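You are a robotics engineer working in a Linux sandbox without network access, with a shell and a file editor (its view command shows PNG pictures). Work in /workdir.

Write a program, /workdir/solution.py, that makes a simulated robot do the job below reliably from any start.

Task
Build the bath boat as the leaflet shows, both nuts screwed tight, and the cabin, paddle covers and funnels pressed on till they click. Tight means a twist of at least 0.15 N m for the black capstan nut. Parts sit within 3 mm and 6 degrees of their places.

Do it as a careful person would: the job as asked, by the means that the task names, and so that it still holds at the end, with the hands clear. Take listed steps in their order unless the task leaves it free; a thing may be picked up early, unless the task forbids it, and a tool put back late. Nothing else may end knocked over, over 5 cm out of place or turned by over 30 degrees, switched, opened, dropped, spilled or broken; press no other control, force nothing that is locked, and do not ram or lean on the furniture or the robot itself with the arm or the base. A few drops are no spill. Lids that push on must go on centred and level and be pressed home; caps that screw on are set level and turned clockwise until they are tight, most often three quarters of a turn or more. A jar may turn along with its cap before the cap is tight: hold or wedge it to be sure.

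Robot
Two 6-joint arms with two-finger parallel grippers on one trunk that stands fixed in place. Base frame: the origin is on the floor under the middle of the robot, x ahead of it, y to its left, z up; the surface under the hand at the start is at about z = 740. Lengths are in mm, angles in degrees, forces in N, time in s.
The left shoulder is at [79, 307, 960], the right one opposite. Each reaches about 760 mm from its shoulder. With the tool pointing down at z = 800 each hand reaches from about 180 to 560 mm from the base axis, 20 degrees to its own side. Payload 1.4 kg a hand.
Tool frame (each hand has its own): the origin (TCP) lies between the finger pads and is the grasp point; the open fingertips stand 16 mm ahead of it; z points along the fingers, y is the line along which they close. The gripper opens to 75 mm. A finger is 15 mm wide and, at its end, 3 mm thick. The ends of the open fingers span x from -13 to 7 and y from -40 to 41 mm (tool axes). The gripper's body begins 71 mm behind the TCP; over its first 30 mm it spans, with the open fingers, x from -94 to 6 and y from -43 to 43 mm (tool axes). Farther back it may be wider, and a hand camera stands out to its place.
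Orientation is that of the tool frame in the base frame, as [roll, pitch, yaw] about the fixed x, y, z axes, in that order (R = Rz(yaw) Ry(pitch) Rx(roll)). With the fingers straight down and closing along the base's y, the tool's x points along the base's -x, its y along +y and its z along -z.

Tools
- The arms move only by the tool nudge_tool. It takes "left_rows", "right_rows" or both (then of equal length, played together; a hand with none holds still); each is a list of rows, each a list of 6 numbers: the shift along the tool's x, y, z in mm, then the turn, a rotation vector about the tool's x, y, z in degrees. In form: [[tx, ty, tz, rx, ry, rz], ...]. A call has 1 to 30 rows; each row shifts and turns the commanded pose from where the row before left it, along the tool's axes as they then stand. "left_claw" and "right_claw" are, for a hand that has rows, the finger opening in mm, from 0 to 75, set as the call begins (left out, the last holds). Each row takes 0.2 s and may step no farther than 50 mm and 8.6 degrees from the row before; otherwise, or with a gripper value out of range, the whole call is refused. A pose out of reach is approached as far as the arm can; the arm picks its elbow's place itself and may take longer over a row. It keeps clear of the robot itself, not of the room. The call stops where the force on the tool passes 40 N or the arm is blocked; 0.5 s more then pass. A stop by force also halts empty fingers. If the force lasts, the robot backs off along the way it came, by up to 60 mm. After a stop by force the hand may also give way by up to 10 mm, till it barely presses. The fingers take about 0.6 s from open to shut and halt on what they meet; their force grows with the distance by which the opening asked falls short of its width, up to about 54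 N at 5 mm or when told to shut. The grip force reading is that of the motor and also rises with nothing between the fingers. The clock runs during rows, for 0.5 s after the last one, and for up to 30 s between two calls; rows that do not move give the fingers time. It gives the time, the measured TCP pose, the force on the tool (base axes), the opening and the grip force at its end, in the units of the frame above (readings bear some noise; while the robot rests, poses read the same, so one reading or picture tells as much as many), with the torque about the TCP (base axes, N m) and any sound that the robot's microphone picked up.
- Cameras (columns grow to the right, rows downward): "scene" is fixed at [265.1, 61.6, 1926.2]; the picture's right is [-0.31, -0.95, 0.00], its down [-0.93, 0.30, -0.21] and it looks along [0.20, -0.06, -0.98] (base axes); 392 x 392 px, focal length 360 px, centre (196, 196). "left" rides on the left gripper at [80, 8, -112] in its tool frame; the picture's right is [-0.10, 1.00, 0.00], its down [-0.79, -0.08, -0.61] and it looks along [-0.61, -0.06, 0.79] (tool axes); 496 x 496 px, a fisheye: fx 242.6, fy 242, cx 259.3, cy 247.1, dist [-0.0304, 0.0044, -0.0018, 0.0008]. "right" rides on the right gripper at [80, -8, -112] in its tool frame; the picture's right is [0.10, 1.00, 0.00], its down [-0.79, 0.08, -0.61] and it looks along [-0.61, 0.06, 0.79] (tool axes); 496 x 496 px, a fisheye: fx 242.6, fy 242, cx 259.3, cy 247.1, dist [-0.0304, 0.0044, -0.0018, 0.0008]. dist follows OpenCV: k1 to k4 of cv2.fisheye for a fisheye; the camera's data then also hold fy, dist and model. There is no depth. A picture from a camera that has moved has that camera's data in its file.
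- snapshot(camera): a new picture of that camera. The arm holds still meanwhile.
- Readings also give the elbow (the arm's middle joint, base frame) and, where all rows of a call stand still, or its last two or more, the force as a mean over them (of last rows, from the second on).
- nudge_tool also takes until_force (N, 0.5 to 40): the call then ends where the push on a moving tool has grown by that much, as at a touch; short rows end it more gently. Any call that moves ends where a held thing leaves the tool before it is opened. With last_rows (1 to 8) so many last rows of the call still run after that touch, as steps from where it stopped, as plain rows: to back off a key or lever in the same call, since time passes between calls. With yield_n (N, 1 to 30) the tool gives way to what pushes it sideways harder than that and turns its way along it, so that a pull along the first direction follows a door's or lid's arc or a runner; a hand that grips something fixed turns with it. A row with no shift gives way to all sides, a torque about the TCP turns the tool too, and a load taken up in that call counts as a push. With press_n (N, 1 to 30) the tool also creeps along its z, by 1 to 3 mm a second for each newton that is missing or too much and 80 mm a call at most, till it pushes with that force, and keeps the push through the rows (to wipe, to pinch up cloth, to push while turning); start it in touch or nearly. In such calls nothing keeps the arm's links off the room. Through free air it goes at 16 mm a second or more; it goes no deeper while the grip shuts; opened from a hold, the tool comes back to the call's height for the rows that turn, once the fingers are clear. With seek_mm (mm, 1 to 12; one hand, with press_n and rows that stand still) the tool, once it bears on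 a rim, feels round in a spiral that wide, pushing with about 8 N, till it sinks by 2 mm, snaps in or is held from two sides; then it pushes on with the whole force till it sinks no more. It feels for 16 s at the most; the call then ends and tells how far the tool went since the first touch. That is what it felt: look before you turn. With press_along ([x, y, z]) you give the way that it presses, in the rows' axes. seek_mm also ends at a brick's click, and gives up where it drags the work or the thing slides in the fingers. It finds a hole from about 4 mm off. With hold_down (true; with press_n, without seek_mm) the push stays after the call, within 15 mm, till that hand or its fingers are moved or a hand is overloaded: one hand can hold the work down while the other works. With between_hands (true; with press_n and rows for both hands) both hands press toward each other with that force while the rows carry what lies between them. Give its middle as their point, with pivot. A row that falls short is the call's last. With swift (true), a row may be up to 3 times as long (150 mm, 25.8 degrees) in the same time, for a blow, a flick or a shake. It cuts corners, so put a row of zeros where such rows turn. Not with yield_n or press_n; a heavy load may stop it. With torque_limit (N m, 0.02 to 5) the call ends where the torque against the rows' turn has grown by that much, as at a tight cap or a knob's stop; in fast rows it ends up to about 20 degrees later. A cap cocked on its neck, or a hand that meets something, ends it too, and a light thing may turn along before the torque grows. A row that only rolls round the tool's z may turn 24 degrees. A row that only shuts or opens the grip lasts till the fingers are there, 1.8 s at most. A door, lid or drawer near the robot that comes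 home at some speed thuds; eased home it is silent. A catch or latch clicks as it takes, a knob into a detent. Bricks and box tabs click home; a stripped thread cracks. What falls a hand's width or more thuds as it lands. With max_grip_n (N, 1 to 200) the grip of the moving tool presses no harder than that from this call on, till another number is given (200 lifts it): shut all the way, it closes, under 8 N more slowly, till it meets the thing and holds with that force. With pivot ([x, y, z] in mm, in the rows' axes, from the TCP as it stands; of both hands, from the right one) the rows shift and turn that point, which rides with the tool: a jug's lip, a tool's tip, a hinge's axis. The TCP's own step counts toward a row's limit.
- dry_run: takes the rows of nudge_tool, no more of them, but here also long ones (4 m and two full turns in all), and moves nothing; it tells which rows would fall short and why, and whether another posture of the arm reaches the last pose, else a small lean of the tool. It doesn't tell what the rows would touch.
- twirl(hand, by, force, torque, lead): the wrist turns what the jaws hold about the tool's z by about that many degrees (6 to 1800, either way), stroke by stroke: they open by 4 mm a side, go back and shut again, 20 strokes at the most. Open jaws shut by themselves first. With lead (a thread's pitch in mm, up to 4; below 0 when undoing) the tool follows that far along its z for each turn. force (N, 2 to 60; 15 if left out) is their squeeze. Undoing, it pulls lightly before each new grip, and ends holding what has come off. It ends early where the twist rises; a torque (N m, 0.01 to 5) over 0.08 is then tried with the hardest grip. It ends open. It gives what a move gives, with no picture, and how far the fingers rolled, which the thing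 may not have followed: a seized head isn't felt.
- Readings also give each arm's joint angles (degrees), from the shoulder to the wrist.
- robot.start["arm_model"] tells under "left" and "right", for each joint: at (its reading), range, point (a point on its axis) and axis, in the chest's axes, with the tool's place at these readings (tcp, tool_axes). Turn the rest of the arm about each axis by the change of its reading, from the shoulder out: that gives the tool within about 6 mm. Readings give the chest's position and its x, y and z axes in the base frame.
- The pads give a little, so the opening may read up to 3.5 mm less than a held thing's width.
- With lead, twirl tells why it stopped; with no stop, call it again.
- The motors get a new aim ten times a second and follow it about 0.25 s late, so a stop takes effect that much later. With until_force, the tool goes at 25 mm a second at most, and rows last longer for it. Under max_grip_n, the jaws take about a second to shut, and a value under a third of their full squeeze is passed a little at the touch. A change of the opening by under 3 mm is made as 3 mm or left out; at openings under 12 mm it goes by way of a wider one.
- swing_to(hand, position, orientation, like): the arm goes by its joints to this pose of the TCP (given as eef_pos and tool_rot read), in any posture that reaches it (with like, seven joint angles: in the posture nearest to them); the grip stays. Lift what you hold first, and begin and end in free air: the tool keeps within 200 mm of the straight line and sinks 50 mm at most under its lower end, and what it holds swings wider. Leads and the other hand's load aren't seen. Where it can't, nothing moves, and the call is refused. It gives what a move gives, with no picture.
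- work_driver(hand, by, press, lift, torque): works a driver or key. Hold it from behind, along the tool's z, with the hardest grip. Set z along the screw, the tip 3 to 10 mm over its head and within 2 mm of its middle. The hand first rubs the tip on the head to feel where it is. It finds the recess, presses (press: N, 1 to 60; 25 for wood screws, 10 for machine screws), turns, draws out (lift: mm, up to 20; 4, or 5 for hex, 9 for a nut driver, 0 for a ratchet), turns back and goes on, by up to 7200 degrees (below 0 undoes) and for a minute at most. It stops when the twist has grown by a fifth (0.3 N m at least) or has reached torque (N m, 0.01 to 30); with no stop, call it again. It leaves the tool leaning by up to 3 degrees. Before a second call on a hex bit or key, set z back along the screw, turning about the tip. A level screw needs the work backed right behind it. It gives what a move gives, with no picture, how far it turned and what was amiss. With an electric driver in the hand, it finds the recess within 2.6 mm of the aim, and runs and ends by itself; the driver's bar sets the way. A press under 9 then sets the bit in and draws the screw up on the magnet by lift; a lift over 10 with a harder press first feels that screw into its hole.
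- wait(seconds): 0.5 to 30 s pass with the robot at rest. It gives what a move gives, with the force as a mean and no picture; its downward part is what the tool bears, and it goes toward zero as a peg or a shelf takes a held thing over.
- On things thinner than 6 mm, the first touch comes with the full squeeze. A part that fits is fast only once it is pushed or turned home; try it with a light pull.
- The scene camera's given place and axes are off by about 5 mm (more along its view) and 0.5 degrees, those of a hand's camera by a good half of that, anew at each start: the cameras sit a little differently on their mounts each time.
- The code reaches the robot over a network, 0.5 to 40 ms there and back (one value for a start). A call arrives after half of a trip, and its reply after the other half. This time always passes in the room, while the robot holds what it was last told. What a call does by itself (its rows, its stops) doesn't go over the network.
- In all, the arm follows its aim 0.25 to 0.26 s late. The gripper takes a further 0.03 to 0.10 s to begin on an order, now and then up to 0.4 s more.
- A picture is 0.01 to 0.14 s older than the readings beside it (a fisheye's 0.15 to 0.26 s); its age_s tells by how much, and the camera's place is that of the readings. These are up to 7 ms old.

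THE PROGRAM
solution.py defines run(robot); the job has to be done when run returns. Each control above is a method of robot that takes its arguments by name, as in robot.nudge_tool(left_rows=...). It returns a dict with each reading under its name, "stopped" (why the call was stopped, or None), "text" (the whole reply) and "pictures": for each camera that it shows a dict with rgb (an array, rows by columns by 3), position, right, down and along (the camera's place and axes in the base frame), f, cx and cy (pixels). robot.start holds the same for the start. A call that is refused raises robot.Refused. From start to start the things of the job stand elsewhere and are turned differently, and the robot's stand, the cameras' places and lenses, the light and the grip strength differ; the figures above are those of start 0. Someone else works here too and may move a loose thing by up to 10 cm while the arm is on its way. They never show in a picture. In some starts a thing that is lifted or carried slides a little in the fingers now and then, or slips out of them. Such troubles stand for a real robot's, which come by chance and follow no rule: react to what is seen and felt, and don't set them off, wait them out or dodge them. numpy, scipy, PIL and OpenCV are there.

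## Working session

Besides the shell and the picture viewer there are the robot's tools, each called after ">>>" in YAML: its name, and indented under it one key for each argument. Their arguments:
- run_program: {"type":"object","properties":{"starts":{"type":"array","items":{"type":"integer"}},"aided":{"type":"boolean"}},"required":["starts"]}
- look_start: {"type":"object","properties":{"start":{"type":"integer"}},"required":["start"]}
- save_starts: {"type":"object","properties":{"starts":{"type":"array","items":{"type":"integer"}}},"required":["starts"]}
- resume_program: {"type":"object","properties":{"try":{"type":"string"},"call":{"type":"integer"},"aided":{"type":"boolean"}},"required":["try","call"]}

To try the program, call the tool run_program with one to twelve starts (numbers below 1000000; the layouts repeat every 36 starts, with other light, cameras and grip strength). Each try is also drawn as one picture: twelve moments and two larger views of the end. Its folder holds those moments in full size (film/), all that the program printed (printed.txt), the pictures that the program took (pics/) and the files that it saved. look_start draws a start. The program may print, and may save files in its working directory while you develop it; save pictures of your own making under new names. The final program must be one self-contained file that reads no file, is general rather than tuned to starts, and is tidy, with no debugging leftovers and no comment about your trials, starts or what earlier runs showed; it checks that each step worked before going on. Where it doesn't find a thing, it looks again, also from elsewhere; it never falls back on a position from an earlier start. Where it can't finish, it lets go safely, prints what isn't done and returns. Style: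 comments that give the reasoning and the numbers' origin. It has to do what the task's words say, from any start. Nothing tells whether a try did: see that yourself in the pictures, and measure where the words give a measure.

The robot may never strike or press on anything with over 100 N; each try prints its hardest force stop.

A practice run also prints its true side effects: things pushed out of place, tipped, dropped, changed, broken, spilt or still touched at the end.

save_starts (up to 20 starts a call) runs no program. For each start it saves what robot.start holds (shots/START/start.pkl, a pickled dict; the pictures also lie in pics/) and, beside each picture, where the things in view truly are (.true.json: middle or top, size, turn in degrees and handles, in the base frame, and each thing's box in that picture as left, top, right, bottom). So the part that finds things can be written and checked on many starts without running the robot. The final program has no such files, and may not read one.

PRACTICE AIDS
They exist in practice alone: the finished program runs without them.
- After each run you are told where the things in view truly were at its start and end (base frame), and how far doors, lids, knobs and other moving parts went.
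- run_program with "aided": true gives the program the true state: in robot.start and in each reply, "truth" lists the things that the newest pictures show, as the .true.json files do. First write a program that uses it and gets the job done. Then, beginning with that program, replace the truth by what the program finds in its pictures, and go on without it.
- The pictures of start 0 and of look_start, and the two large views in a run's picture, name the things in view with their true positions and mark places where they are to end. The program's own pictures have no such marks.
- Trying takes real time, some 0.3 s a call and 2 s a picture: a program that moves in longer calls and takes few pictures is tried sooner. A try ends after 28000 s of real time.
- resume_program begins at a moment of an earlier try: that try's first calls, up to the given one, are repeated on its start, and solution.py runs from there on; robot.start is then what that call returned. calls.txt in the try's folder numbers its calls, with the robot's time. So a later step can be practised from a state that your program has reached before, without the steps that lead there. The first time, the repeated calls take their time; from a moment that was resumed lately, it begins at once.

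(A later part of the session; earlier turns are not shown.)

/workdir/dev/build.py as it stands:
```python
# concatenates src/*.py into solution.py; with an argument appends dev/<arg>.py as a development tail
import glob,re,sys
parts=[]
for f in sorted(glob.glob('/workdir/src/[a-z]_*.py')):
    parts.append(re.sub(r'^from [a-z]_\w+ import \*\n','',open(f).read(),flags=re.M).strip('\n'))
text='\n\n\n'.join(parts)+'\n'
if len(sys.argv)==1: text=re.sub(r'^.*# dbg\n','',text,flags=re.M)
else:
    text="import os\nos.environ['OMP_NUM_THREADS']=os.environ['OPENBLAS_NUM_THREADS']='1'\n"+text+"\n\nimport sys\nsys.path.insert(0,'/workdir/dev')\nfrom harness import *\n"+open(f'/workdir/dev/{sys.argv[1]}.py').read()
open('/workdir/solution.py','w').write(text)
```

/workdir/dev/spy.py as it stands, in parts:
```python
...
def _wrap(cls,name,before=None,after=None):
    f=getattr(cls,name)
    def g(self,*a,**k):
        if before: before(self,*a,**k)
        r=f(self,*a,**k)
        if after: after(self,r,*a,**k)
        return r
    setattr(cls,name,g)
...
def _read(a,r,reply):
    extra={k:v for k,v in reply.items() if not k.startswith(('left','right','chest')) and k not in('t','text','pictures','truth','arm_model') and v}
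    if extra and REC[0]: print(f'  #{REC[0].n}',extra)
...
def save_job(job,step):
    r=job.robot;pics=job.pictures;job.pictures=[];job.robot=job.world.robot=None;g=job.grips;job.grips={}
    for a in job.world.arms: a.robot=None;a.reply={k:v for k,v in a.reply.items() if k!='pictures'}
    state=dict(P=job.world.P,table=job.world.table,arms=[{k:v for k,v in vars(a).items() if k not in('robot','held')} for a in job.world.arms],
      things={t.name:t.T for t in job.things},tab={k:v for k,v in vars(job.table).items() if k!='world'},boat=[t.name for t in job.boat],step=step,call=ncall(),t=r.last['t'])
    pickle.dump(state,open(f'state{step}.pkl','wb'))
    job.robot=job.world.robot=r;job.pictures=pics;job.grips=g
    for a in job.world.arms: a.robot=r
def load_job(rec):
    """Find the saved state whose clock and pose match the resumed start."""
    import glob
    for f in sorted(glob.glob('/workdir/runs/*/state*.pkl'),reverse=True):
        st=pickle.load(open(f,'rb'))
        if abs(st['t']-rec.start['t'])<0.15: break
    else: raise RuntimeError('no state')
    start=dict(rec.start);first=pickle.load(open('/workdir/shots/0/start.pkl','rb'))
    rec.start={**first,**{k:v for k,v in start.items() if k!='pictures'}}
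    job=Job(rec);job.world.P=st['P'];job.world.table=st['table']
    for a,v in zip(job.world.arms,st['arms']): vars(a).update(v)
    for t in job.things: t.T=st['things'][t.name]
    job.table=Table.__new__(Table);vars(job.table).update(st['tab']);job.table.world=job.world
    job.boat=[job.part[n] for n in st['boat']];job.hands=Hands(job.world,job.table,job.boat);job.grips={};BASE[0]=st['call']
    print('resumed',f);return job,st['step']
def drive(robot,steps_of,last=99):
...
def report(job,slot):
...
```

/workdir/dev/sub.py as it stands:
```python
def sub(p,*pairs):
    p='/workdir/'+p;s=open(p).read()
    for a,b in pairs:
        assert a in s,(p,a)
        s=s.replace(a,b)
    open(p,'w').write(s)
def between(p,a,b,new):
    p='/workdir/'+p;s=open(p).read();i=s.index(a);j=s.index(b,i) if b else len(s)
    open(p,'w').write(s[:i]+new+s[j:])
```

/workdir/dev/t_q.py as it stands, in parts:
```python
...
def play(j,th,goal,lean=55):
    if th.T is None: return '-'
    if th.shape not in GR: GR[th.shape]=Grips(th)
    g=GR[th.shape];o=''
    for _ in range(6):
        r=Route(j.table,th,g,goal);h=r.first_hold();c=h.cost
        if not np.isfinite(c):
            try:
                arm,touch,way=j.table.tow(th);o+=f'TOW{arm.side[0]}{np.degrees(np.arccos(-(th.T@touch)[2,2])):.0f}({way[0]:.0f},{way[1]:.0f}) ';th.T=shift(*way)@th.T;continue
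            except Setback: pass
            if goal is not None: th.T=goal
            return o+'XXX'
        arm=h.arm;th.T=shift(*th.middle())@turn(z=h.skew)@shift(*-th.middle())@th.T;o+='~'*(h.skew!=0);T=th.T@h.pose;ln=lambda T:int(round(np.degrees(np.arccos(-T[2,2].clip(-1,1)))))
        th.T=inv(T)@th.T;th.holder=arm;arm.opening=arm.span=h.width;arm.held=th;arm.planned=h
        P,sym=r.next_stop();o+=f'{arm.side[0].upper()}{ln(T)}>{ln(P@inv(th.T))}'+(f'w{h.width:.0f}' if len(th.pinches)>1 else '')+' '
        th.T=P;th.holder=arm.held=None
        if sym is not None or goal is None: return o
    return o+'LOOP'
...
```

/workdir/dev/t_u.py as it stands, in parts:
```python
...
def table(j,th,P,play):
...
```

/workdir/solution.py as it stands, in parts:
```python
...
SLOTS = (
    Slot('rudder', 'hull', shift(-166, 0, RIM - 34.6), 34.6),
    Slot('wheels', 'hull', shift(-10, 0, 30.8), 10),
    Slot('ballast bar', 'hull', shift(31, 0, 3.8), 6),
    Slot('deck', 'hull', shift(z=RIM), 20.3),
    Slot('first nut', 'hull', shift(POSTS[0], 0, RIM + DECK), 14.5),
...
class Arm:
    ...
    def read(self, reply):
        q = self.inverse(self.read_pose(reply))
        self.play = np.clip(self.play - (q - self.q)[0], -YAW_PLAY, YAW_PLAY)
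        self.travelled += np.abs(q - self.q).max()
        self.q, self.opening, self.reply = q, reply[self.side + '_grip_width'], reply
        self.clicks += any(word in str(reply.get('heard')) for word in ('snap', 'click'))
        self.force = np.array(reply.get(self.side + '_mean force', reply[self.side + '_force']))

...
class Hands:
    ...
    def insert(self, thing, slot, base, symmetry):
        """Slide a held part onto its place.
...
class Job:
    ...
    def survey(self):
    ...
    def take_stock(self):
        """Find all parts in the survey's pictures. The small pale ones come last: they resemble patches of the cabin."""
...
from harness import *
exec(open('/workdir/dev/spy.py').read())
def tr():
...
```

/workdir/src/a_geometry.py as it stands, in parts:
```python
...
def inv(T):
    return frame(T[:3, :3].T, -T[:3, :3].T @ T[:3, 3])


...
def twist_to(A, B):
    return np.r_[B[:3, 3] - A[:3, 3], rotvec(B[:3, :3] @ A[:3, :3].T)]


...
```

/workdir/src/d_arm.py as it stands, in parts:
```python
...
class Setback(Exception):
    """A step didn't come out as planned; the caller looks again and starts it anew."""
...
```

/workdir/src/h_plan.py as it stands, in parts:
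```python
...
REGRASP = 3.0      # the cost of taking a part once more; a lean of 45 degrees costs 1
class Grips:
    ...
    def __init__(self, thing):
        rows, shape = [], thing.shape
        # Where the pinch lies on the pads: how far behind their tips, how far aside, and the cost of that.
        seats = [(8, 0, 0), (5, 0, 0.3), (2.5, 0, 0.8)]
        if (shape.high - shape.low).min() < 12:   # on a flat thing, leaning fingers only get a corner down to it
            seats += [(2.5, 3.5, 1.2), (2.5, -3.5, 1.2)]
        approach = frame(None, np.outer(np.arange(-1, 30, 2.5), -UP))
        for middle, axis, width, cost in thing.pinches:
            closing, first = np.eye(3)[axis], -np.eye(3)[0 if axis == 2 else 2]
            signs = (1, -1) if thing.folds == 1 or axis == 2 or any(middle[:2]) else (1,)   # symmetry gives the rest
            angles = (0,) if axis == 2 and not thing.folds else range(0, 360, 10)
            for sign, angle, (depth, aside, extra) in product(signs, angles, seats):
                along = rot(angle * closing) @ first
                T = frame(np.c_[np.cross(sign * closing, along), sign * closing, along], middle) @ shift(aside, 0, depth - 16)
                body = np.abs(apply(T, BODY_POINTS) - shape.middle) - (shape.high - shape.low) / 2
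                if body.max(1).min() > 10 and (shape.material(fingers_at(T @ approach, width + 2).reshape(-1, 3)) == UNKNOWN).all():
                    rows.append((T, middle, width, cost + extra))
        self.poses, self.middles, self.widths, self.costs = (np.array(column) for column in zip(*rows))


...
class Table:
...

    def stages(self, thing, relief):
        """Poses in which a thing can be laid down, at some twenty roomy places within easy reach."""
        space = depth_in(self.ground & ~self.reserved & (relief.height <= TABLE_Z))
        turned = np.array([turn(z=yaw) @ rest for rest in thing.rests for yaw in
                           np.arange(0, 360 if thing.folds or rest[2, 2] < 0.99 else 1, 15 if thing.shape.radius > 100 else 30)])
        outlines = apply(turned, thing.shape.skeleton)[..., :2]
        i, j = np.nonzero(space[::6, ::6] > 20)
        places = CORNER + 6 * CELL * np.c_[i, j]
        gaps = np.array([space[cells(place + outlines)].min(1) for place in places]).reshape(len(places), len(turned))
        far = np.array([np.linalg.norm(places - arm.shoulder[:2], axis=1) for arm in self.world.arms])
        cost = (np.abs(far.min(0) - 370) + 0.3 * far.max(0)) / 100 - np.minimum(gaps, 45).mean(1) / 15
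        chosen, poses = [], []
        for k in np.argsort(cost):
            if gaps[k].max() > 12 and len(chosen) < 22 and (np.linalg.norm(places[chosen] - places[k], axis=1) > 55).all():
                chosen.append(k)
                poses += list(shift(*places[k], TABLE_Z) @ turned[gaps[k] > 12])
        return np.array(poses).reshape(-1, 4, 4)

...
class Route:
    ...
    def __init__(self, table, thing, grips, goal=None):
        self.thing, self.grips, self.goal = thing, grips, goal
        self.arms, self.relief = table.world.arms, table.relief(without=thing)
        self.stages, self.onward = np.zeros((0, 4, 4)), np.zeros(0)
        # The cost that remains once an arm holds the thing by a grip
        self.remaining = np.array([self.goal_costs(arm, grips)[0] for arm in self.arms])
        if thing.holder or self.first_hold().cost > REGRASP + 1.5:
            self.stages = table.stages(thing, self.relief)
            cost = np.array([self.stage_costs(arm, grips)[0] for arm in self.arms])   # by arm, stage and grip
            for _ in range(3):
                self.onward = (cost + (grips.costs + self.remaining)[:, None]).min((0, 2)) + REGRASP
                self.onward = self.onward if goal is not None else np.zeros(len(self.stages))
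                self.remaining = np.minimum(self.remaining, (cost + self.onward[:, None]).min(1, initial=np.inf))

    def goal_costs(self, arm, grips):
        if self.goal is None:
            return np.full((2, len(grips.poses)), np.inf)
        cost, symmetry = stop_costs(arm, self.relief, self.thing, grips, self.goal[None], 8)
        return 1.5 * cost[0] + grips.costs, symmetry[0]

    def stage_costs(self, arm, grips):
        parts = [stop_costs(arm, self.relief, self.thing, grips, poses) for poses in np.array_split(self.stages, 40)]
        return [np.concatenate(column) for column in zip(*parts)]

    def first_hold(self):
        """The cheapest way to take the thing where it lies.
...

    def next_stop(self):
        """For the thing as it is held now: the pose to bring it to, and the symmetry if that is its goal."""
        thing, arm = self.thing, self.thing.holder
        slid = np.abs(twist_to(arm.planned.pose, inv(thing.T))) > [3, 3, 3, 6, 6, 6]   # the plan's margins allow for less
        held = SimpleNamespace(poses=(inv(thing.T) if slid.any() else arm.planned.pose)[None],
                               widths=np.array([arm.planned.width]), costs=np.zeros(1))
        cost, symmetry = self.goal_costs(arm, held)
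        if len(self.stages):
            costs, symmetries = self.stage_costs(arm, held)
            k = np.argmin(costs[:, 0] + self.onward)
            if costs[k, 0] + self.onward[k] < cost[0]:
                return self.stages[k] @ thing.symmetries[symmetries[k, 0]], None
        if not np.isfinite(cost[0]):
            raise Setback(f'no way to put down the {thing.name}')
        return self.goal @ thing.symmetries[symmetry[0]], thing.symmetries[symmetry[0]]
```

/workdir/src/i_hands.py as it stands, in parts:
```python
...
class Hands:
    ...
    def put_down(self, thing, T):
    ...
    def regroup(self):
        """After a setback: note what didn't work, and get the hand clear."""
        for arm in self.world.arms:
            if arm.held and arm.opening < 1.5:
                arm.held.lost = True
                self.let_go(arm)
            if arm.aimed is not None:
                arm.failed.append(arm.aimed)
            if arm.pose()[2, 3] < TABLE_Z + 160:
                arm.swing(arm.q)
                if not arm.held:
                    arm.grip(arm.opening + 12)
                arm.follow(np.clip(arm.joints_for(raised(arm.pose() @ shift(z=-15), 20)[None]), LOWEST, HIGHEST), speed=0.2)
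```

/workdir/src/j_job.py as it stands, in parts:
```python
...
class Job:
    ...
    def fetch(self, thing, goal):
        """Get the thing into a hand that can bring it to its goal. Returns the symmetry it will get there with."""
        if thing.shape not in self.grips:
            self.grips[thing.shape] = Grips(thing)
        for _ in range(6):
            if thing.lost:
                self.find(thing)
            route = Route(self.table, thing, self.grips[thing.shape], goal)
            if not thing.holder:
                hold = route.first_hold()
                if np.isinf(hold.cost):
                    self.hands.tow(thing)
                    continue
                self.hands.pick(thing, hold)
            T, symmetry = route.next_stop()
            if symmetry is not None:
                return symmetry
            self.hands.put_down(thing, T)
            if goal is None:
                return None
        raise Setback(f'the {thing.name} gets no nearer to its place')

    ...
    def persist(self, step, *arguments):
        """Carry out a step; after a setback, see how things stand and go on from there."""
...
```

```bash
cd /workdir/dev && export OMP_NUM_THREADS=1 && python3 - <<'E'
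from sub import *
sub('src/h_plan.py',
("""    def stages(self, thing, relief):
        \"\"\"Poses in which a thing can be laid down, at some twenty roomy places within easy reach.\"\"\"
""","""    def stages(self, thing, relief, fineness):
        \"\"\"Poses in which a thing can be laid down, at roomy places within easy reach.\"\"\"
"""),
("""np.arange(0, 360 if thing.folds or rest[2, 2] < 0.99 else 1, 15 if thing.shape.radius > 100 else 30)])""",
 """np.arange(0, 360 if thing.folds or rest[2, 2] < 0.99 else 1, 15 if thing.shape.radius > 100 else 30 / fineness)])"""),
("""            if gaps[k].max() > 12 and len(chosen) < 22 and (np.linalg.norm(places[chosen] - places[k], axis=1) > 55).all():
""","""            apart = (np.linalg.norm(places[chosen] - places[k], axis=1) > 55 / fineness).all()
            if apart and gaps[k].max() > 12 and len(chosen) < 22 * fineness ** 2.5:
"""),
("""        if thing.holder or self.first_hold().cost > REGRASP + 1.5:
            self.stages = table.stages(thing, self.relief)
""","""        for fineness, enough in ((1, -1 if thing.holder else REGRASP + 1.5), (2, 30)):
            if (self.best_stop() if thing.holder else self.first_hold()).cost < enough:
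                break
            self.stages = table.stages(thing, self.relief, fineness)
"""),
("np.array_split(self.stages, 40)]","\n                 np.array_split(self.stages, 1 + len(self.stages) * len(self.thing.symmetries) * len(grips.poses) // 4000)]"),
("for poses in \n","for poses in\n"),
("angles = (0,) if axis == 2 and not thing.folds else range(0, 360, 10)","angles = (0,) if axis == 2 and not thing.folds else range(0, 360, 5 if thing.name == 'rudder' else 10)"),
)
between('src/h_plan.py','    def next_stop(self):',None,'''    def best_stop(self):
        """For the thing as it is held now: the pose to bring it to, and the symmetry if that is its goal."""
        thing, arm, best = self.thing, self.thing.holder, SimpleNamespace(cost=np.inf)
        slid = np.abs(twist_to(arm.planned.pose, inv(thing.T))) > [3, 3, 3, 6, 6, 6]   # the plan's margins allow for less
        held = SimpleNamespace(poses=(inv(thing.T) if slid.any() else arm.planned.pose)[None],
                               widths=np.array([arm.planned.width]), costs=np.zeros(1))
        (cost,), (k,) = self.goal_costs(arm, held)
        if cost < best.cost:
            best = SimpleNamespace(cost=cost, pose=self.goal @ thing.symmetries[k], symmetry=thing.symmetries[k])
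        if len(self.stages):
            costs, symmetries = (column[:, 0] for column in self.stage_costs(arm, held))
            k = np.argmin(costs + self.onward)
            if costs[k] + self.onward[k] < best.cost:
                best = SimpleNamespace(cost=costs[k] + self.onward[k], pose=self.stages[k] @ thing.symmetries[symmetries[k]], symmetry=None)
        return best
''')
sub('src/j_job.py',("""            T, symmetry = route.next_stop()
            if symmetry is not None:
                return symmetry
            self.hands.put_down(thing, T)
""","""            stop = route.best_stop()
            if np.isinf(stop.cost):
                raise Setback(f'no way to put down the {thing.name}')
            if stop.symmetry is not None:
                return stop.symmetry
            self.hands.put_down(thing, stop.pose)
"""))
sub('dev/t_q.py',("P,sym=r.next_stop();","S_=r.best_stop();P,sym=S_.pose,S_.symmetry;"))
E
(ALL=1 python3 t_q.py 6 19 > ../tmp/q1.txt 2>&1 &) ; ALL=1 python3 t_q.py 16 5; sleep 5; cat ../tmp/q1.txt
```

```text
16: (511,143,101)->(394,-60,114)|clr nut R0>0 |hull L10>10w4 |rudd R27>27 L12>12 R37>45 |whee R40>42 |bar L0>0w18 |deck L20>20w36 L10>10w30 |nut R0>0 |nut L0>0 |cabi R30>30w34 L40>50w36 |cove L0>0w56 R20>20w56 R10>10w56 |cove L20>20w56 |roof L30>30w20 L10>10w20 |funn R30>30w21 R40>50w21 |funn TOWr45(-121,-70) R22>20w21 L40>50w21 |whee R0>0 |ring L0>0 R0>0 |mast R50>50  66s
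5: (434,64,-100)->(402,-12,-90)|clr cabi R0>0w36 |hull L0>0w4 |rudd L2>2 L42>40 |whee R0>0 |bar R10>10w18 |deck L30>30w30 |nut L0>0 |nut L10>10 |cabi R0>0w36 L40>50w36 L10>10w39 |cove L20>20w56 |cove L0>0w36 L10>10w56 |roof L0>0w20 R0>0w20 |funn R0>0w21 L40>50w21 |funn R10>0w42 R40>50w21 |whee R10>10 |ring L0>0 |mast R0>0  19s
6: (486,32,-93)->(394,12,-90)|clr cove L10>10w56 |hull L0>0w4 |rudd R43>43 R3>3 R37>45 |whee R15>0 |bar R40>40w18 |deck L20>20w36 |nut L0>0 |nut L10>10 |cabi R0>0w34 L40>50w36 L0>0w39 |cove L20>20w56 |cove L0>0w56 |roof L10>10w20 |funn R0>0w21 R40>50w21 |funn R10>10w21 R40>50w21 |whee R10>10 |ring L0>0 |mast R10>10  32s
19: (551,-82,-98)->(418,0,-90)|clr cove R10>10w56 |clr nut L0>0 |hull R10>10w4 |rudd TOWr50(-135,-36) ~R33>33 R2>2 R37>45 |whee R18>10 |bar R0>0w18 |deck TOWr35(-135,36) R30>30w30 |nut L0>0 |nut L10>10 |cabi R0>0w36 R40>50w36 R10>10w39 |cove R10>10w56 R20>20w56 |cove L20>20w36 L10>10w56 |roof L10>10w20 |funn R0>0w21 R40>50w21 |funn R20>0w21 R40>50w21 |whee R10>10 |ring L0>0 |mast R20>20  24s
```

```bash
cd /workdir && cat > dev/tail_steps.py <<'E'
exec(open('/workdir/dev/spy.py').read())
class TooLong(BaseException): pass
def _guard(*a,**k):
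    if REC[0].n>1500: raise TooLong()
_wrap(World,'look',_guard)
def attempt(job,s):
    if job.part[s.base] not in job.boat: print('  SKIPPED');return
    try: job.persist(job.mount,s);report(job,s)
    except Setback as e:
        print('  FAILED',s.part,e);FAILED.append(s.part)
        job.hands.regroup()
        for a in job.world.arms:
            if a.held: job.persist(job.fetch,a.held,None)
FAILED=[]
def steps_of(job):
    return [('survey',lambda:(job.survey(),job.take_stock())),('moor',lambda:job.persist(job.moor))]+[(s.part,lambda s=s:attempt(job,s)) for s in SLOTS]
def run(robot): drive(robot,steps_of);print('failed',FAILED)
E
python3 - <<'E'
import sys;sys.path.insert(0,'dev')
from sub import *
sub('dev/spy.py',("things={t.name:t.T for t in job.things},","things={t.name:t.T for t in job.things},more={t.name:(t.stands,t.lost) for t in job.things},"),
("    for t in job.things: t.T=st['things'][t.name]\n","    for t in job.things:\n        t.T=st['things'][t.name]\n        if 'more' in st: t.stands,t.lost=st['more'][t.name]\n"))
E
python3 dev/build.py tail_steps && python3 -c "
import ast;ast.parse(open('solution.py').read())"; du -sh runs; df -h . | tail -1
```

```text
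380M	runs
/dev/vda        252G  2.0G   80G   3% /
```

>>> run_program:
  starts: [0,1,2,3,5,7]
  aided: true

```text
start 0: the program ran to its end; ended at 210 s after 100 calls; force stops 0; side effects: none; picture: runs/025_start0/film.png
truly, at the start (base frame, mm): blue boat hull middle [467.0, -81.0, 770.0], turned 124.0 degrees; steel ballast bar middle [298.0, -369.0, 750.0], turned 36.0 degrees; orange paddle wheels middle [536.0, -469.0, 774.0], turned -103.0 degrees; yellow rudder middle [629.0, -420.0, 745.0], turned -129.0 degrees; brown boat deck middle [650.0, -187.0, 751.0], turned -103.0 degrees; teal cabin roof middle [660.0, 94.0, 748.0], turned 66.0 degrees; cream wheelhouse middle [353.0, -483.0, 754.0], turned -149.0 degrees; white mast middle [541.0, -557.0, 787.0], turned -103.0 degrees; life ring middle [434.0, 200.0, 745.0], turned -47.0 degrees; black capstan nut middle [403.0, 111.0, 749.0], turned 9.0 degrees; black capstan nut middle [570.0, 130.0, 749.0], turned 51.0 degrees; red paddle cover middle [512.0, 219.0, 749.0], turned -133.0 degrees; green paddle cover middle [637.0, 266.0, 749.0], turned -160.0 degrees; white boat cabin middle [397.0, -383.0, 760.0], turned -51.0 degrees; yellow boat funnel middle [654.0, -578.0, 751.0], turned -171.0 degrees; yellow boat funnel middle [504.0, -308.0, 751.0], turned 155.0 degrees
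truly, at the end (base frame, mm): blue boat hull middle [406.0, 2.0, 770.0], turned 80.0 degrees; steel ballast bar middle [298.0, -369.0, 750.0], turned 36.0 degrees; orange paddle wheels middle [536.0, -469.0, 774.0], turned -103.0 degrees; yellow rudder middle [629.0, -420.0, 745.0], turned -129.0 degrees; brown boat deck middle [650.0, -187.0, 751.0], turned -103.0 degrees; teal cabin roof middle [660.0, 94.0, 748.0], turned 66.0 degrees; cream wheelhouse middle [353.0, -483.0, 754.0], turned -149.0 degrees; white mast middle [541.0, -557.0, 787.0], turned -103.0 degrees; life ring middle [434.0, 200.0, 745.0], turned -47.0 degrees; black capstan nut middle [466.0, 278.0, 749.0], turned 47.0 degrees; black capstan nut middle [570.0, 130.0, 749.0], turned 51.0 degrees; red paddle cover middle [512.0, 219.0, 749.0], turned -133.0 degrees; green paddle cover middle [637.0, 266.0, 749.0], turned -160.0 degrees; white boat cabin middle [397.0, -383.0, 760.0], turned -51.0 degrees; yellow boat funnel middle [654.0, -578.0, 751.0], turned -171.0 degrees; yellow boat funnel middle [504.0, -308.0, 751.0], turned 155.0 degrees
0:63 PicklingError("Can't pickle <class '<run_path>.Arm'>: import of module '<run_path>' failed")
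failed []

start 1: the program ran to its end; ended at 208 s after 99 calls; force stops 0; side effects: none; picture: runs/025_start1/film.png
truly, at the start (base frame, mm): blue boat hull middle [385.0, 164.0, 770.0], turned -86.0 degrees; steel ballast bar middle [221.0, 7.0, 750.0], turned -146.0 degrees; orange paddle wheels middle [476.0, -129.0, 774.0], turned -81.0 degrees; yellow rudder middle [221.0, -74.0, 745.0], turned -158.0 degrees; brown boat deck middle [530.0, 157.0, 751.0], turned -86.0 degrees; teal cabin roof middle [467.0, 406.0, 748.0], turned 114.0 degrees; cream wheelhouse middle [687.0, -92.0, 754.0], turned 116.0 degrees; white mast middle [514.0, -209.0, 787.0], turned -81.0 degrees; life ring middle [251.0, 345.0, 745.0], turned -79.0 degrees; black capstan nut middle [554.0, 525.0, 749.0], turned -124.0 degrees; black capstan nut middle [188.0, 394.0, 749.0], turned 22.0 degrees; red paddle cover middle [361.0, 496.0, 749.0], turned 116.0 degrees; green paddle cover middle [216.0, 157.0, 749.0], turned 54.0 degrees; white boat cabin middle [357.0, -137.0, 766.0], turned -115.0 degrees; yellow boat funnel middle [518.0, -326.0, 751.0], turned 51.0 degrees; yellow boat funnel middle [353.0, -259.0, 751.0], turned 41.0 degrees
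truly, at the end (base frame, mm): blue boat hull middle [393.0, 21.0, 770.0], turned -109.0 degrees; steel ballast bar middle [221.0, 7.0, 750.0], turned -146.0 degrees; orange paddle wheels middle [476.0, -129.0, 774.0], turned -81.0 degrees; yellow rudder middle [221.0, -74.0, 745.0], turned -158.0 degrees; brown boat deck middle [530.0, 157.0, 751.0], turned -86.0 degrees; teal cabin roof middle [467.0, 406.0, 748.0], turned 114.0 degrees; cream wheelhouse middle [687.0, -92.0, 754.0], turned 116.0 degrees; white mast middle [514.0, -209.0, 787.0], turned -81.0 degrees; black capstan nut middle [554.0, 525.0, 749.0], turned -124.0 degrees; red paddle cover middle [361.0, 496.0, 749.0], turned 116.0 degrees; green paddle cover middle [216.0, 157.0, 749.0], turned 54.0 degrees; white boat cabin middle [365.0, -164.0, 766.0], turned -148.0 degrees; yellow boat funnel middle [518.0, -326.0, 751.0], turned 51.0 degrees; yellow boat funnel middle [353.0, -259.0, 751.0], turned 41.0 degrees; wooden parts holder middle [482.0, -168.0, 758.0], turned -81.0 degrees; bath boat leaflet middle [687.0, 206.0, 873.0], turned -83.0 degrees
0:63 PicklingError("Can't pickle <class '<run_path>.Arm'>: import of module '<run_path>' failed")
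failed []

start 2: the program ran to its end; ended at 233 s after 116 calls; force stops 0; side effects: none; picture: runs/025_start2/film.png
truly, at the start (base frame, mm): blue boat hull middle [298.0, 32.0, 770.0], turned 83.0 degrees; steel ballast bar middle [295.0, -239.0, 750.0], turned 156.0 degrees; orange paddle wheels middle [403.0, -301.0, 774.0], turned -93.0 degrees; yellow rudder middle [465.0, -172.0, 745.0], turned -102.0 degrees; brown boat deck middle [502.0, 30.0, 751.0], turned 85.0 degrees; teal cabin roof middle [226.0, 281.0, 748.0], turned -69.0 degrees; cream wheelhouse middle [646.0, -349.0, 754.0], turned -90.0 degrees; white mast middle [424.0, -386.0, 787.0], turned -93.0 degrees; life ring middle [233.0, 451.0, 745.0], turned 153.0 degrees; black capstan nut middle [410.0, 78.0, 749.0], turned -145.0 degrees; black capstan nut middle [207.0, 375.0, 749.0], turned 167.0 degrees; red paddle cover middle [509.0, 277.0, 749.0], turned 116.0 degrees; green paddle cover middle [400.0, 362.0, 749.0], turned 101.0 degrees; white boat cabin middle [262.0, -391.0, 760.0], turned 108.0 degrees; yellow boat funnel middle [335.0, -496.0, 751.0], turned 49.0 degrees; yellow boat funnel middle [399.0, -131.0, 751.0], turned -143.0 degrees
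truly, at the end (base frame, mm): blue boat hull middle [384.0, -8.0, 770.0], turned 90.0 degrees; steel ballast bar middle [295.0, -239.0, 750.0], turned 156.0 degrees; yellow rudder middle [465.0, -172.0, 745.0], turned -102.0 degrees; brown boat deck middle [502.0, 30.0, 751.0], turned 85.0 degrees; teal cabin roof middle [226.0, 281.0, 748.0], turned -69.0 degrees; life ring middle [233.0, 451.0, 745.0], turned 153.0 degrees; black capstan nut middle [421.0, 232.0, 749.0], turned -147.0 degrees; black capstan nut middle [207.0, 375.0, 749.0], turned 167.0 degrees; red paddle cover middle [509.0, 277.0, 749.0], turned 116.0 degrees; green paddle cover middle [400.0, 362.0, 749.0], turned 101.0 degrees; white boat cabin middle [262.0, -391.0, 760.0], turned 108.0 degrees; yellow boat funnel middle [335.0, -496.0, 751.0], turned 49.0 degrees; bath boat leaflet middle [655.0, -88.0, 873.0], turned -92.0 degrees
0:63 PicklingError("Can't pickle <class '<run_path>.Arm'>: import of module '<run_path>' failed")
failed []

start 3: the program ran to its end; ended at 211 s after 99 calls; force stops 0; side effects: none; picture: runs/025_start3/film.png
truly, at the start (base frame, mm): blue boat hull middle [354.0, 108.0, 770.0], turned 70.0 degrees; steel ballast bar middle [230.0, 187.0, 750.0], turned 8.0 degrees; orange paddle wheels middle [465.0, -198.0, 774.0], turned -93.0 degrees; yellow rudder middle [427.0, -119.0, 745.0], turned 162.0 degrees; brown boat deck middle [537.0, 83.0, 751.0], turned 97.0 degrees; teal cabin roof middle [433.0, 497.0, 748.0], turned 68.0 degrees; cream wheelhouse middle [625.0, -173.0, 754.0], turned 136.0 degrees; white mast middle [486.0, -283.0, 787.0], turned -93.0 degrees; life ring middle [404.0, 390.0, 745.0], turned -100.0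 degrees; black capstan nut middle [339.0, 363.0, 749.0], turned 19.0 degrees; black capstan nut middle [261.0, 359.0, 749.0], turned -20.0 degrees; red paddle cover middle [273.0, 559.0, 749.0], turned -87.0 degrees; green paddle cover middle [511.0, 311.0, 749.0], turned 161.0 degrees; white boat cabin middle [308.0, -134.0, 760.0], turned 158.0 degrees; yellow boat funnel middle [539.0, -368.0, 751.0], turned -164.0 degrees; yellow boat funnel middle [573.0, -276.0, 751.0], turned 64.0 degrees
truly, at the end (base frame, mm): blue boat hull middle [401.0, 14.0, 770.0], turned 89.0 degrees; steel ballast bar middle [230.0, 187.0, 750.0], turned 8.0 degrees; orange paddle wheels middle [465.0, -198.0, 774.0], turned -93.0 degrees; yellow rudder middle [343.0, -248.0, 745.0], turned 29.0 degrees; brown boat deck middle [537.0, 83.0, 751.0], turned 97.0 degrees; teal cabin roof middle [433.0, 497.0, 748.0], turned 68.0 degrees; cream wheelhouse middle [625.0, -173.0, 754.0], turned 136.0 degrees; white mast middle [486.0, -283.0, 787.0], turned -93.0 degrees; life ring middle [404.0, 390.0, 745.0], turned -100.0 degrees; black capstan nut middle [339.0, 363.0, 749.0], turned 19.0 degrees; black capstan nut middle [261.0, 359.0, 749.0], turned -20.0 degrees; red paddle cover middle [273.0, 559.0, 749.0], turned -87.0 degrees; green paddle cover middle [511.0, 311.0, 749.0], turned 161.0 degrees; white boat cabin middle [308.0, -134.0, 760.0], turned 158.0 degrees; yellow boat funnel middle [539.0, -368.0, 751.0], turned -164.0 degrees; yellow boat funnel middle [573.0, -276.0, 751.0], turned 64.0 degrees
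0:63 PicklingError("Can't pickle <class '<run_path>.Arm'>: import of module '<run_path>' failed")
failed []

start 5: the program ran to its end; ended at 204 s after 96 calls; force stops 0; side effects: none; picture: runs/025_start5/film.png
truly, at the start (base frame, mm): blue boat hull middle [437.0, 81.0, 770.0], turned -100.0 degrees; steel ballast bar middle [260.0, -332.0, 750.0], turned 66.0 degrees; orange paddle wheels middle [436.0, -252.0, 774.0], turned -107.0 degrees; yellow rudder middle [302.0, -10.0, 745.0], turned 86.0 degrees; brown boat deck middle [538.0, 36.0, 751.0], turned -95.0 degrees; teal cabin roof middle [563.0, 473.0, 748.0], turned 124.0 degrees; cream wheelhouse middle [320.0, 84.0, 754.0], turned 76.0 degrees; white mast middle [436.0, -340.0, 787.0], turned -107.0 degrees; life ring middle [327.0, 290.0, 745.0], turned 42.0 degrees; black capstan nut middle [280.0, 154.0, 749.0], turned -19.0 degrees; black capstan nut middle [335.0, 151.0, 749.0], turned 56.0 degrees; red paddle cover middle [528.0, 288.0, 749.0], turned 87.0 degrees; green paddle cover middle [356.0, 452.0, 749.0], turned 144.0 degrees; white boat cabin middle [408.0, -153.0, 760.0], turned 157.0 degrees; yellow boat funnel middle [564.0, -199.0, 751.0], turned 105.0 degrees; yellow boat funnel middle [327.0, -297.0, 751.0], turned 85.0 degrees
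truly, at the end (base frame, mm): blue boat hull middle [402.0, 6.0, 770.0], turned -90.0 degrees; steel ballast bar middle [260.0, -332.0, 750.0], turned 66.0 degrees; orange paddle wheels middle [436.0, -252.0, 774.0], turned -107.0 degrees; yellow rudder middle [302.0, -10.0, 745.0], turned 86.0 degrees; brown boat deck middle [538.0, 36.0, 751.0], turned -95.0 degrees; teal cabin roof middle [563.0, 473.0, 748.0], turned 124.0 degrees; cream wheelhouse middle [320.0, 84.0, 754.0], turned 76.0 degrees; white mast middle [436.0, -340.0, 787.0], turned -107.0 degrees; black capstan nut middle [280.0, 154.0, 749.0], turned -19.0 degrees; black capstan nut middle [335.0, 151.0, 749.0], turned 56.0 degrees; red paddle cover middle [528.0, 288.0, 749.0], turned 87.0 degrees; green paddle cover middle [356.0, 452.0, 749.0], turned 144.0 degrees; white boat cabin middle [278.0, -184.0, 760.0], turned 150.0 degrees; yellow boat funnel middle [564.0, -199.0, 751.0], turned 105.0 degrees; yellow boat funnel middle [327.0, -297.0, 751.0], turned 85.0 degrees; wooden parts holder middle [425.0, -290.0, 758.0], turned -107.0 degrees
0:62 PicklingError("Can't pickle <class '<run_path>.Arm'>: import of module '<run_path>' failed")
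failed []

start 7: the program ran to its end; ended at 236 s after 116 calls; force stops 0; side effects: none; picture: runs/025_start7/film.png
truly, at the start (base frame, mm): blue boat hull middle [478.0, 74.0, 770.0], turned -94.0 degrees; steel ballast bar middle [371.0, 19.0, 750.0], turned -149.0 degrees; orange paddle wheels middle [531.0, -217.0, 774.0], turned -89.0 degrees; yellow rudder middle [308.0, 51.0, 745.0], turned -160.0 degrees; brown boat deck middle [599.0, 1.0, 751.0], turned 101.0 degrees; teal cabin roof middle [611.0, 332.0, 748.0], turned -176.0 degrees; cream wheelhouse middle [719.0, -247.0, 754.0], turned -95.0 degrees; white mast middle [558.0, -300.0, 787.0], turned -89.0 degrees; life ring middle [418.0, 585.0, 745.0], turned 66.0 degrees; black capstan nut middle [397.0, 193.0, 749.0], turned 40.0 degrees; black capstan nut middle [330.0, 167.0, 749.0], turned 136.0 degrees; red paddle cover middle [399.0, 468.0, 749.0], turned 136.0 degrees; green paddle cover middle [314.0, 246.0, 749.0], turned 78.0 degrees; white boat cabin middle [349.0, -190.0, 760.0], turned 154.0 degrees; yellow boat funnel middle [394.0, -336.0, 751.0], turned -146.0 degrees; yellow boat funnel middle [401.0, -46.0, 751.0], turned -100.0 degrees
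truly, at the end (base frame, mm): blue boat hull middle [396.0, -5.0, 770.0], turned -84.0 degrees; steel ballast bar middle [286.0, -88.0, 750.0], turned -119.0 degrees; orange paddle wheels middle [531.0, -217.0, 774.0], turned -89.0 degrees; yellow rudder middle [308.0, 51.0, 745.0], turned -160.0 degrees; brown boat deck middle [599.0, 1.0, 751.0], turned 101.0 degrees; teal cabin roof middle [611.0, 332.0, 748.0], turned -176.0 degrees; cream wheelhouse middle [719.0, -247.0, 754.0], turned -95.0 degrees; white mast middle [558.0, -300.0, 787.0], turned -89.0 degrees; life ring middle [418.0, 585.0, 745.0], turned 66.0 degrees; black capstan nut middle [397.0, 193.0, 749.0], turned 40.0 degrees; black capstan nut middle [330.0, 167.0, 749.0], turned 136.0 degrees; red paddle cover middle [399.0, 468.0, 749.0], turned 136.0 degrees; green paddle cover middle [314.0, 246.0, 749.0], turned 78.0 degrees; white boat cabin middle [349.0, -190.0, 760.0], turned 154.0 degrees; yellow boat funnel middle [394.0, -336.0, 751.0], turned -146.0 degrees; yellow boat funnel middle [434.0, -264.0, 751.0], turned 90.0 degrees
0:64 PicklingError("Can't pickle <class '<run_path>.Arm'>: import of module '<run_path>' failed")
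failed []
```

```bash
cd /workdir && python3 - <<'E'
import sys;sys.path.insert(0,'dev')
from sub import *
sub('dev/spy.py',("if k not in('robot','held')}","if k not in('robot','held','planned')}"))
E
python3 dev/build.py tail_steps; for s in 0 1 2 3 5 7; do echo "--- $s"; grep -v '^  File\|^    \|Traceback\|_pickle' runs/025_start$s/log.txt | cut -c1-170; done
```

```text
--- 0
== 0 survey call 0
   cpu 34
== 1 moor call 63
 pick second nut left at [407. 105.] lean 0 w 26 skew 0 cost 0.1 call 63
  #65 see nut 0.76/0.71/139
  #67 see nut 0.75/0.68/165
  #73 see nut 0.76/0.57/139
  held: span 24.8 pinch [ 2.4 -0.1  8.6] planned [0. 0. 8.] turned [-0.1  0.4  0. ]
 put second nut at [472. 272.] lean 0 call 73
  #75 see nut 0.70/0.65/129
  #81 see nut 0.80/0.75/140
 pick hull right at [467. -89.] lean 0 w 4 skew 0 cost 0.1 call 81
  #84 see hull 0.92/0.84/844
  #86 see hull 0.93/0.78/905
  #91 see hull 0.90/0.71/755
  held: span 3.8 pinch [ 0.4 -0.   7.4] planned [0. 0. 8.] turned [ 0.2 -0.1 -0. ]
 put hull at [406.  -5.] lean 0 call 91
  #93 see hull 0.91/0.77/753
  #100 see hull 0.92/0.79/892
--- 1
== 0 survey call 0
   cpu 37
== 1 moor call 63
 pick cabin right at [ 357. -133.] lean 0 w 39.0 skew 0 cost 0.1 call 63
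  #65 see cabin 0.55/0.48/356
  #67 see cabin 0.51/0.35/508
  #71 see cabin 0.52/0.18/459
  held: span 38.8 pinch [-1.9  0.   5.3] planned [0. 0. 8.] turned [-0.1 -0.2 -0.1]
 put cabin at [ 436. -304.] lean 0 call 71
  #72 {'stopped': 'stopped in row 13 (right hand): the held thing left the tool; the commanded pose is now the measured one', 'stopped in row 13 (right hand)': 'the held 
  SETBACK stopped in row 13 (right hand): the held thing left the tool; the commanded pose is now the measured one
  SETBACK the cabin slipped out of the fingers
 pick hull left at [381. 169.] lean 0 w 4 skew 0 cost 0.1 call 77
  #81 see hull 0.93/0.83/898
  #83 see hull 0.92/0.77/928
  #87 see hull 0.88/0.61/758
  held: span 3.7 pinch [-0.7  0.1  6.8] planned [0. 0. 8.] turned [-0.2 -0.3  0.1]
 put hull at [391.  28.] lean 0 call 87
  #89 see hull 0.88/0.65/748
  #99 see hull 0.93/0.83/854
--- 2
  #0 {'head pan, tilt': [-0.4, 63.3]}
  #0 {'head pan, tilt': [-0.4, 63.3]}
== 0 survey call 0
  #1 {'head pan, tilt': [-0.4, 63.3]}
  #2 {'head pan, tilt': [-0.4, 63.3]}
  #3 {'head pan, tilt': [-0.4, 63.3]}
  #5 {'head pan, tilt': [-0.4, 63.3]}
  #7 {'head pan, tilt': [-0.4, 63.3]}
  #9 {'head pan, tilt': [-0.4, 63.3]}
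  #11 {'head pan, tilt': [-0.4, 63.3]}
  #13 {'head pan, tilt': [-0.4, 63.3]}
  #15 {'head pan, tilt': [-0.4, 63.3]}
  #17 {'head pan, tilt': [-0.4, 63.3]}
  #19 {'head pan, tilt': [-0.4, 63.3]}
  #21 {'head pan, tilt': [-0.4, 63.3]}
  #23 {'head pan, tilt': [-0.4, 63.3]}
  #25 {'head pan, tilt': [-0.4, 63.3]}
  #27 {'head pan, tilt': [-0.4, 63.3]}
  #29 {'head pan, tilt': [-0.4, 63.3]}
  #31 {'head pan, tilt': [-0.4, 63.3]}
  #32 {'head pan, tilt': [-0.4, 63.3]}
  #33 {'head pan, tilt': [-0.4, 63.3]}
  #35 {'head pan, tilt': [-0.4, 63.3]}
  #37 {'head pan, tilt': [-0.4, 63.3]}
  #39 {'head pan, tilt': [-0.4, 63.3]}
  #41 {'head pan, tilt': [-0.4, 63.3]}
  #43 {'head pan, tilt': [-0.4, 63.3]}
  #45 {'head pan, tilt': [-0.4, 63.3]}
  #47 {'head pan, tilt': [-0.4, 63.3]}
  #49 {'head pan, tilt': [-0.4, 63.3]}
  #51 {'head pan, tilt': [-0.4, 63.3]}
  #53 {'head pan, tilt': [-0.4, 63.3]}
  #54 {'head pan, tilt': [-0.4, 63.3]}
  #56 {'head pan, tilt': [-0.4, 63.3]}
  #58 {'head pan, tilt': [-0.4, 63.3]}
  #60 {'head pan, tilt': [-0.4, 63.3]}
  #62 {'head pan, tilt': [-0.4, 63.3]}
  #63 {'head pan, tilt': [-0.4, 63.3]}
   cpu 42
== 1 moor call 63
 pick second nut left at [412.  81.] lean 0 w 26 skew 0 cost 0.1 call 63
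  #64 {'head pan, tilt': [-0.4, 63.3]}
  #65 see nut 0.76/0.68/136
  #66 {'head pan, tilt': [-0.4, 63.3]}
  #67 see nut 0.75/0.65/164
  #68 {'head pan, tilt': [-0.4, 63.3]}
  #69 {'head pan, tilt': [-0.4, 63.3]}
  #70 {'head pan, tilt': [-0.4, 63.3]}
  #71 {'head pan, tilt': [-0.4, 63.3]}
  #72 {'head pan, tilt': [-0.4, 63.3]}
  #73 see nut 0.79/0.60/113
  held: span 25.5 pinch [-0.9 -0.1  6.8] planned [0. 0. 8.] turned [0.1 0.8 0. ]
 put second nut at [424. 236.] lean 1 call 73
  #74 {'head pan, tilt': [-0.4, 63.3]}
  #75 see nut 0.81/0.63/114
  #76 {'head pan, tilt': [-0.4, 63.3]}
  #77 {'head pan, tilt': [-0.4, 63.3]}
  #78 {'head pan, tilt': [-0.4, 63.3]}
  #79 {'head pan, tilt': [-0.4, 63.3]}
  #80 {'head pan, tilt': [-0.4, 63.3]}
  #81 see nut 0.80/0.73/143
 pick first funnel right at [ 400. -128.] lean 0 w 21.2 skew 0 cost 0.1 call 81
  #82 {'head pan, tilt': [-0.4, 63.3]}
  #83 {'head pan, tilt': [-0.4, 63.3]}
  #84 see funne 0.82/0.78/228
  #85 {'head pan, tilt': [-0.4, 63.3]}
  #86 see funne 0.78/0.74/281
  #87 {'head pan, tilt': [-0.4, 63.3]}
  #88 {'head pan, tilt': [-0.4, 63.3]}
  #89 {'head pan, tilt': [-0.4, 63.3]}
  #90 see funne 0.78/0.61/247
  held: span 20.7 pinch [0.2 0.1 7.4] planned [0. 0. 8.] turned [-0.   0.8  0.3]
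 put first funnel at [ 508. -376.] lean 1 call 90
  #91 {'head pan, tilt': [-0.4, 63.3]}
  #92 {'head pan, tilt': [-0.4, 63.3]}
  #93 see funne 0.76/0.72/246
  #94 {'head pan, tilt': [-0.4, 63.3]}
  #95 {'head pan, tilt': [-0.4, 63.3]}
  #96 {'head pan, tilt': [-0.4, 63.3]}
  #97 {'head pan, tilt': [-0.4, 63.3]}
  #98 {'head pan, tilt': [-0.4, 63.3]}
  #99 see funne 0.74/0.64/242
 pick hull right at [300.  35.] lean 0 w 4 skew 0 cost 0.1 call 99
  #100 {'head pan, tilt': [-0.4, 63.3]}
  #101 see hull 0.92/0.79/885
  #102 {'head pan, tilt': [-0.4, 63.3]}
  #103 see hull 0.92/0.80/917
  #104 {'head pan, tilt': [-0.4, 63.3]}
  #105 {'head pan, tilt': [-0.4, 63.3]}
  #106 {'head pan, tilt': [-0.4, 63.3]}
  #107 {'head pan, tilt': [-0.4, 63.3]}
  #108 see hull 0.90/0.68/792
  held: span 3.6 pinch [0.8 0.1 9.2] planned [0. 0. 8.] turned [ 0.1 -0.2  0.2]
 put hull at [386.  -5.] lean 0 call 108
  #109 {'head pan, tilt': [-0.4, 63.3]}
  #110 see hull 0.91/0.73/793
  #111 {'head pan, tilt': [-0.4, 63.3]}
  #112 {'head pan, tilt': [-0.4, 63.3]}
  #113 {'head pan, tilt': [-0.4, 63.3]}
  #114 {'head pan, tilt': [-0.4, 63.3]}
  #115 {'head pan, tilt': [-0.4, 63.3]}
  #116 see hull 0.92/0.78/901
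--- 3
== 0 survey call 0
   cpu 38
== 1 moor call 63
 pick rudder right at [ 420. -113.] lean 2 w 27 skew 0 cost 0.1 call 63
  #65 see rudde 0.83/0.78/230
  #67 see rudde 0.78/0.68/245
  #71 see rudde 0.83/0.65/239
  held: span 26.7 pinch [-0.4 -0.1  7.8] planned [0. 0. 8.] turned [-0.   0.4  0.1]
 put rudder at [ 340. -244.] lean 2 call 71
  #74 see rudde 0.85/0.72/241
  #80 see rudde 0.85/0.82/239
 pick hull left at [345. 113.] lean 0 w 4 skew 0 cost 0.1 call 80
  #83 see hull 0.91/0.74/805
  #85 see hull 0.89/0.64/825
  #91 see hull 0.86/0.65/798
  held: span 3.9 pinch [0.6 0.  7.3] planned [0. 0. 8.] turned [-0.  0. -0.]
 put hull at [394.  19.] lean 0 call 91
  #93 see hull 0.86/0.66/801
  #99 see hull 0.91/0.79/845
--- 5
== 0 survey call 0
   cpu 40
== 1 moor call 62
 pick cabin right at [ 408. -153.] lean 0 w 35.6 skew 0 cost 1.1 call 62
  #64 see cabin 0.59/0.20/806
  #66 see cabin 0.56/0.16/974
  #70 see cabin 0.57/0.34/1280
  held: span 35.0 pinch [-0.2  0.2  8. ] planned [0. 0. 8.] turned [-0.4  0.4  0.3]
 put cabin at [ 280. -184.] lean 1 call 70
  #72 see cabin 0.56/0.38/1279
  #78 see cabin 0.66/0.25/733
 pick hull left at [437.  81.] lean 0 w 4 skew 0 cost 0.1 call 78
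  #81 see hull 0.90/0.79/871
  #83 see hull 0.88/0.67/895
  #87 see hull 0.85/0.63/763
  held: span 4.0 pinch [0.8 0.1 6.4] planned [0. 0. 8.] turned [-0.5 -0.1  0.1]
 put hull at [402.   5.] lean 0 call 87
  #89 see hull 0.86/0.63/768
  #96 see hull 0.89/0.75/898
--- 7
== 0 survey call 0
   cpu 36
== 1 moor call 64
 pick second funnel right at [405. -49.] lean 0 w 21.2 skew 0 cost 0.1 call 64
  #66 see funne 0.71/0.59/227
  #68 see funne 0.83/0.64/274
  #73 see funne 0.84/0.66/200
  held: span 20.8 pinch [-0.4 -0.1  6.4] planned [0. 0. 8.] turned [-0.   1.5 -0.3]
 put second funnel at [ 436. -268.] lean 1 call 73
  #75 see funne 0.89/0.73/202
  #82 see funne 0.80/0.72/236
 pick ballast bar right at [376.  16.] lean 0 w 17.6 skew 0 cost 0.1 call 82
  #84 see bar 0.50/0.35/176
  #86 see bar 0.57/0.42/204
  #91 see bar 0.65/0.51/144
  held: span 17.8 pinch [-0.4 -0.3  7.7] planned [0. 0. 8.] turned [-0.2  1.6 -0.2]
 put ballast bar at [292. -88.] lean 2 call 91
  #93 see bar 0.59/0.54/142
  #99 see bar 0.54/0.41/191
 pick hull left at [483.  72.] lean 0 w 4 skew 0 cost 0.1 call 99
  #102 see hull 0.93/0.86/859
  #104 see hull 0.93/0.78/947
  #108 see hull 0.91/0.64/781
  held: span 3.8 pinch [ 0.7 -0.   7. ] planned [0. 0. 8.] turned [-0.2  0.1  0.1]
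 put hull at [400.  -7.] lean 0 call 108
  #110 see hull 0.91/0.75/785
  #116 see hull 0.93/0.82/913
```

```bash
cd /workdir && python3 - <<'E'
import sys;sys.path.insert(0,'dev')
from sub import *
sub('dev/spy.py',("k.startswith(('left','right','chest'))","k.startswith(('left','right','chest','head','stopped '))"))
sub('src/i_hands.py',("if arm.held and arm.opening < 1.5:","if arm.held and (arm.opening < 1.5 or 'left the tool' in str(arm.reply['stopped'])):"))
E
python3 dev/build.py tail_steps
```

```text
(no output)
```

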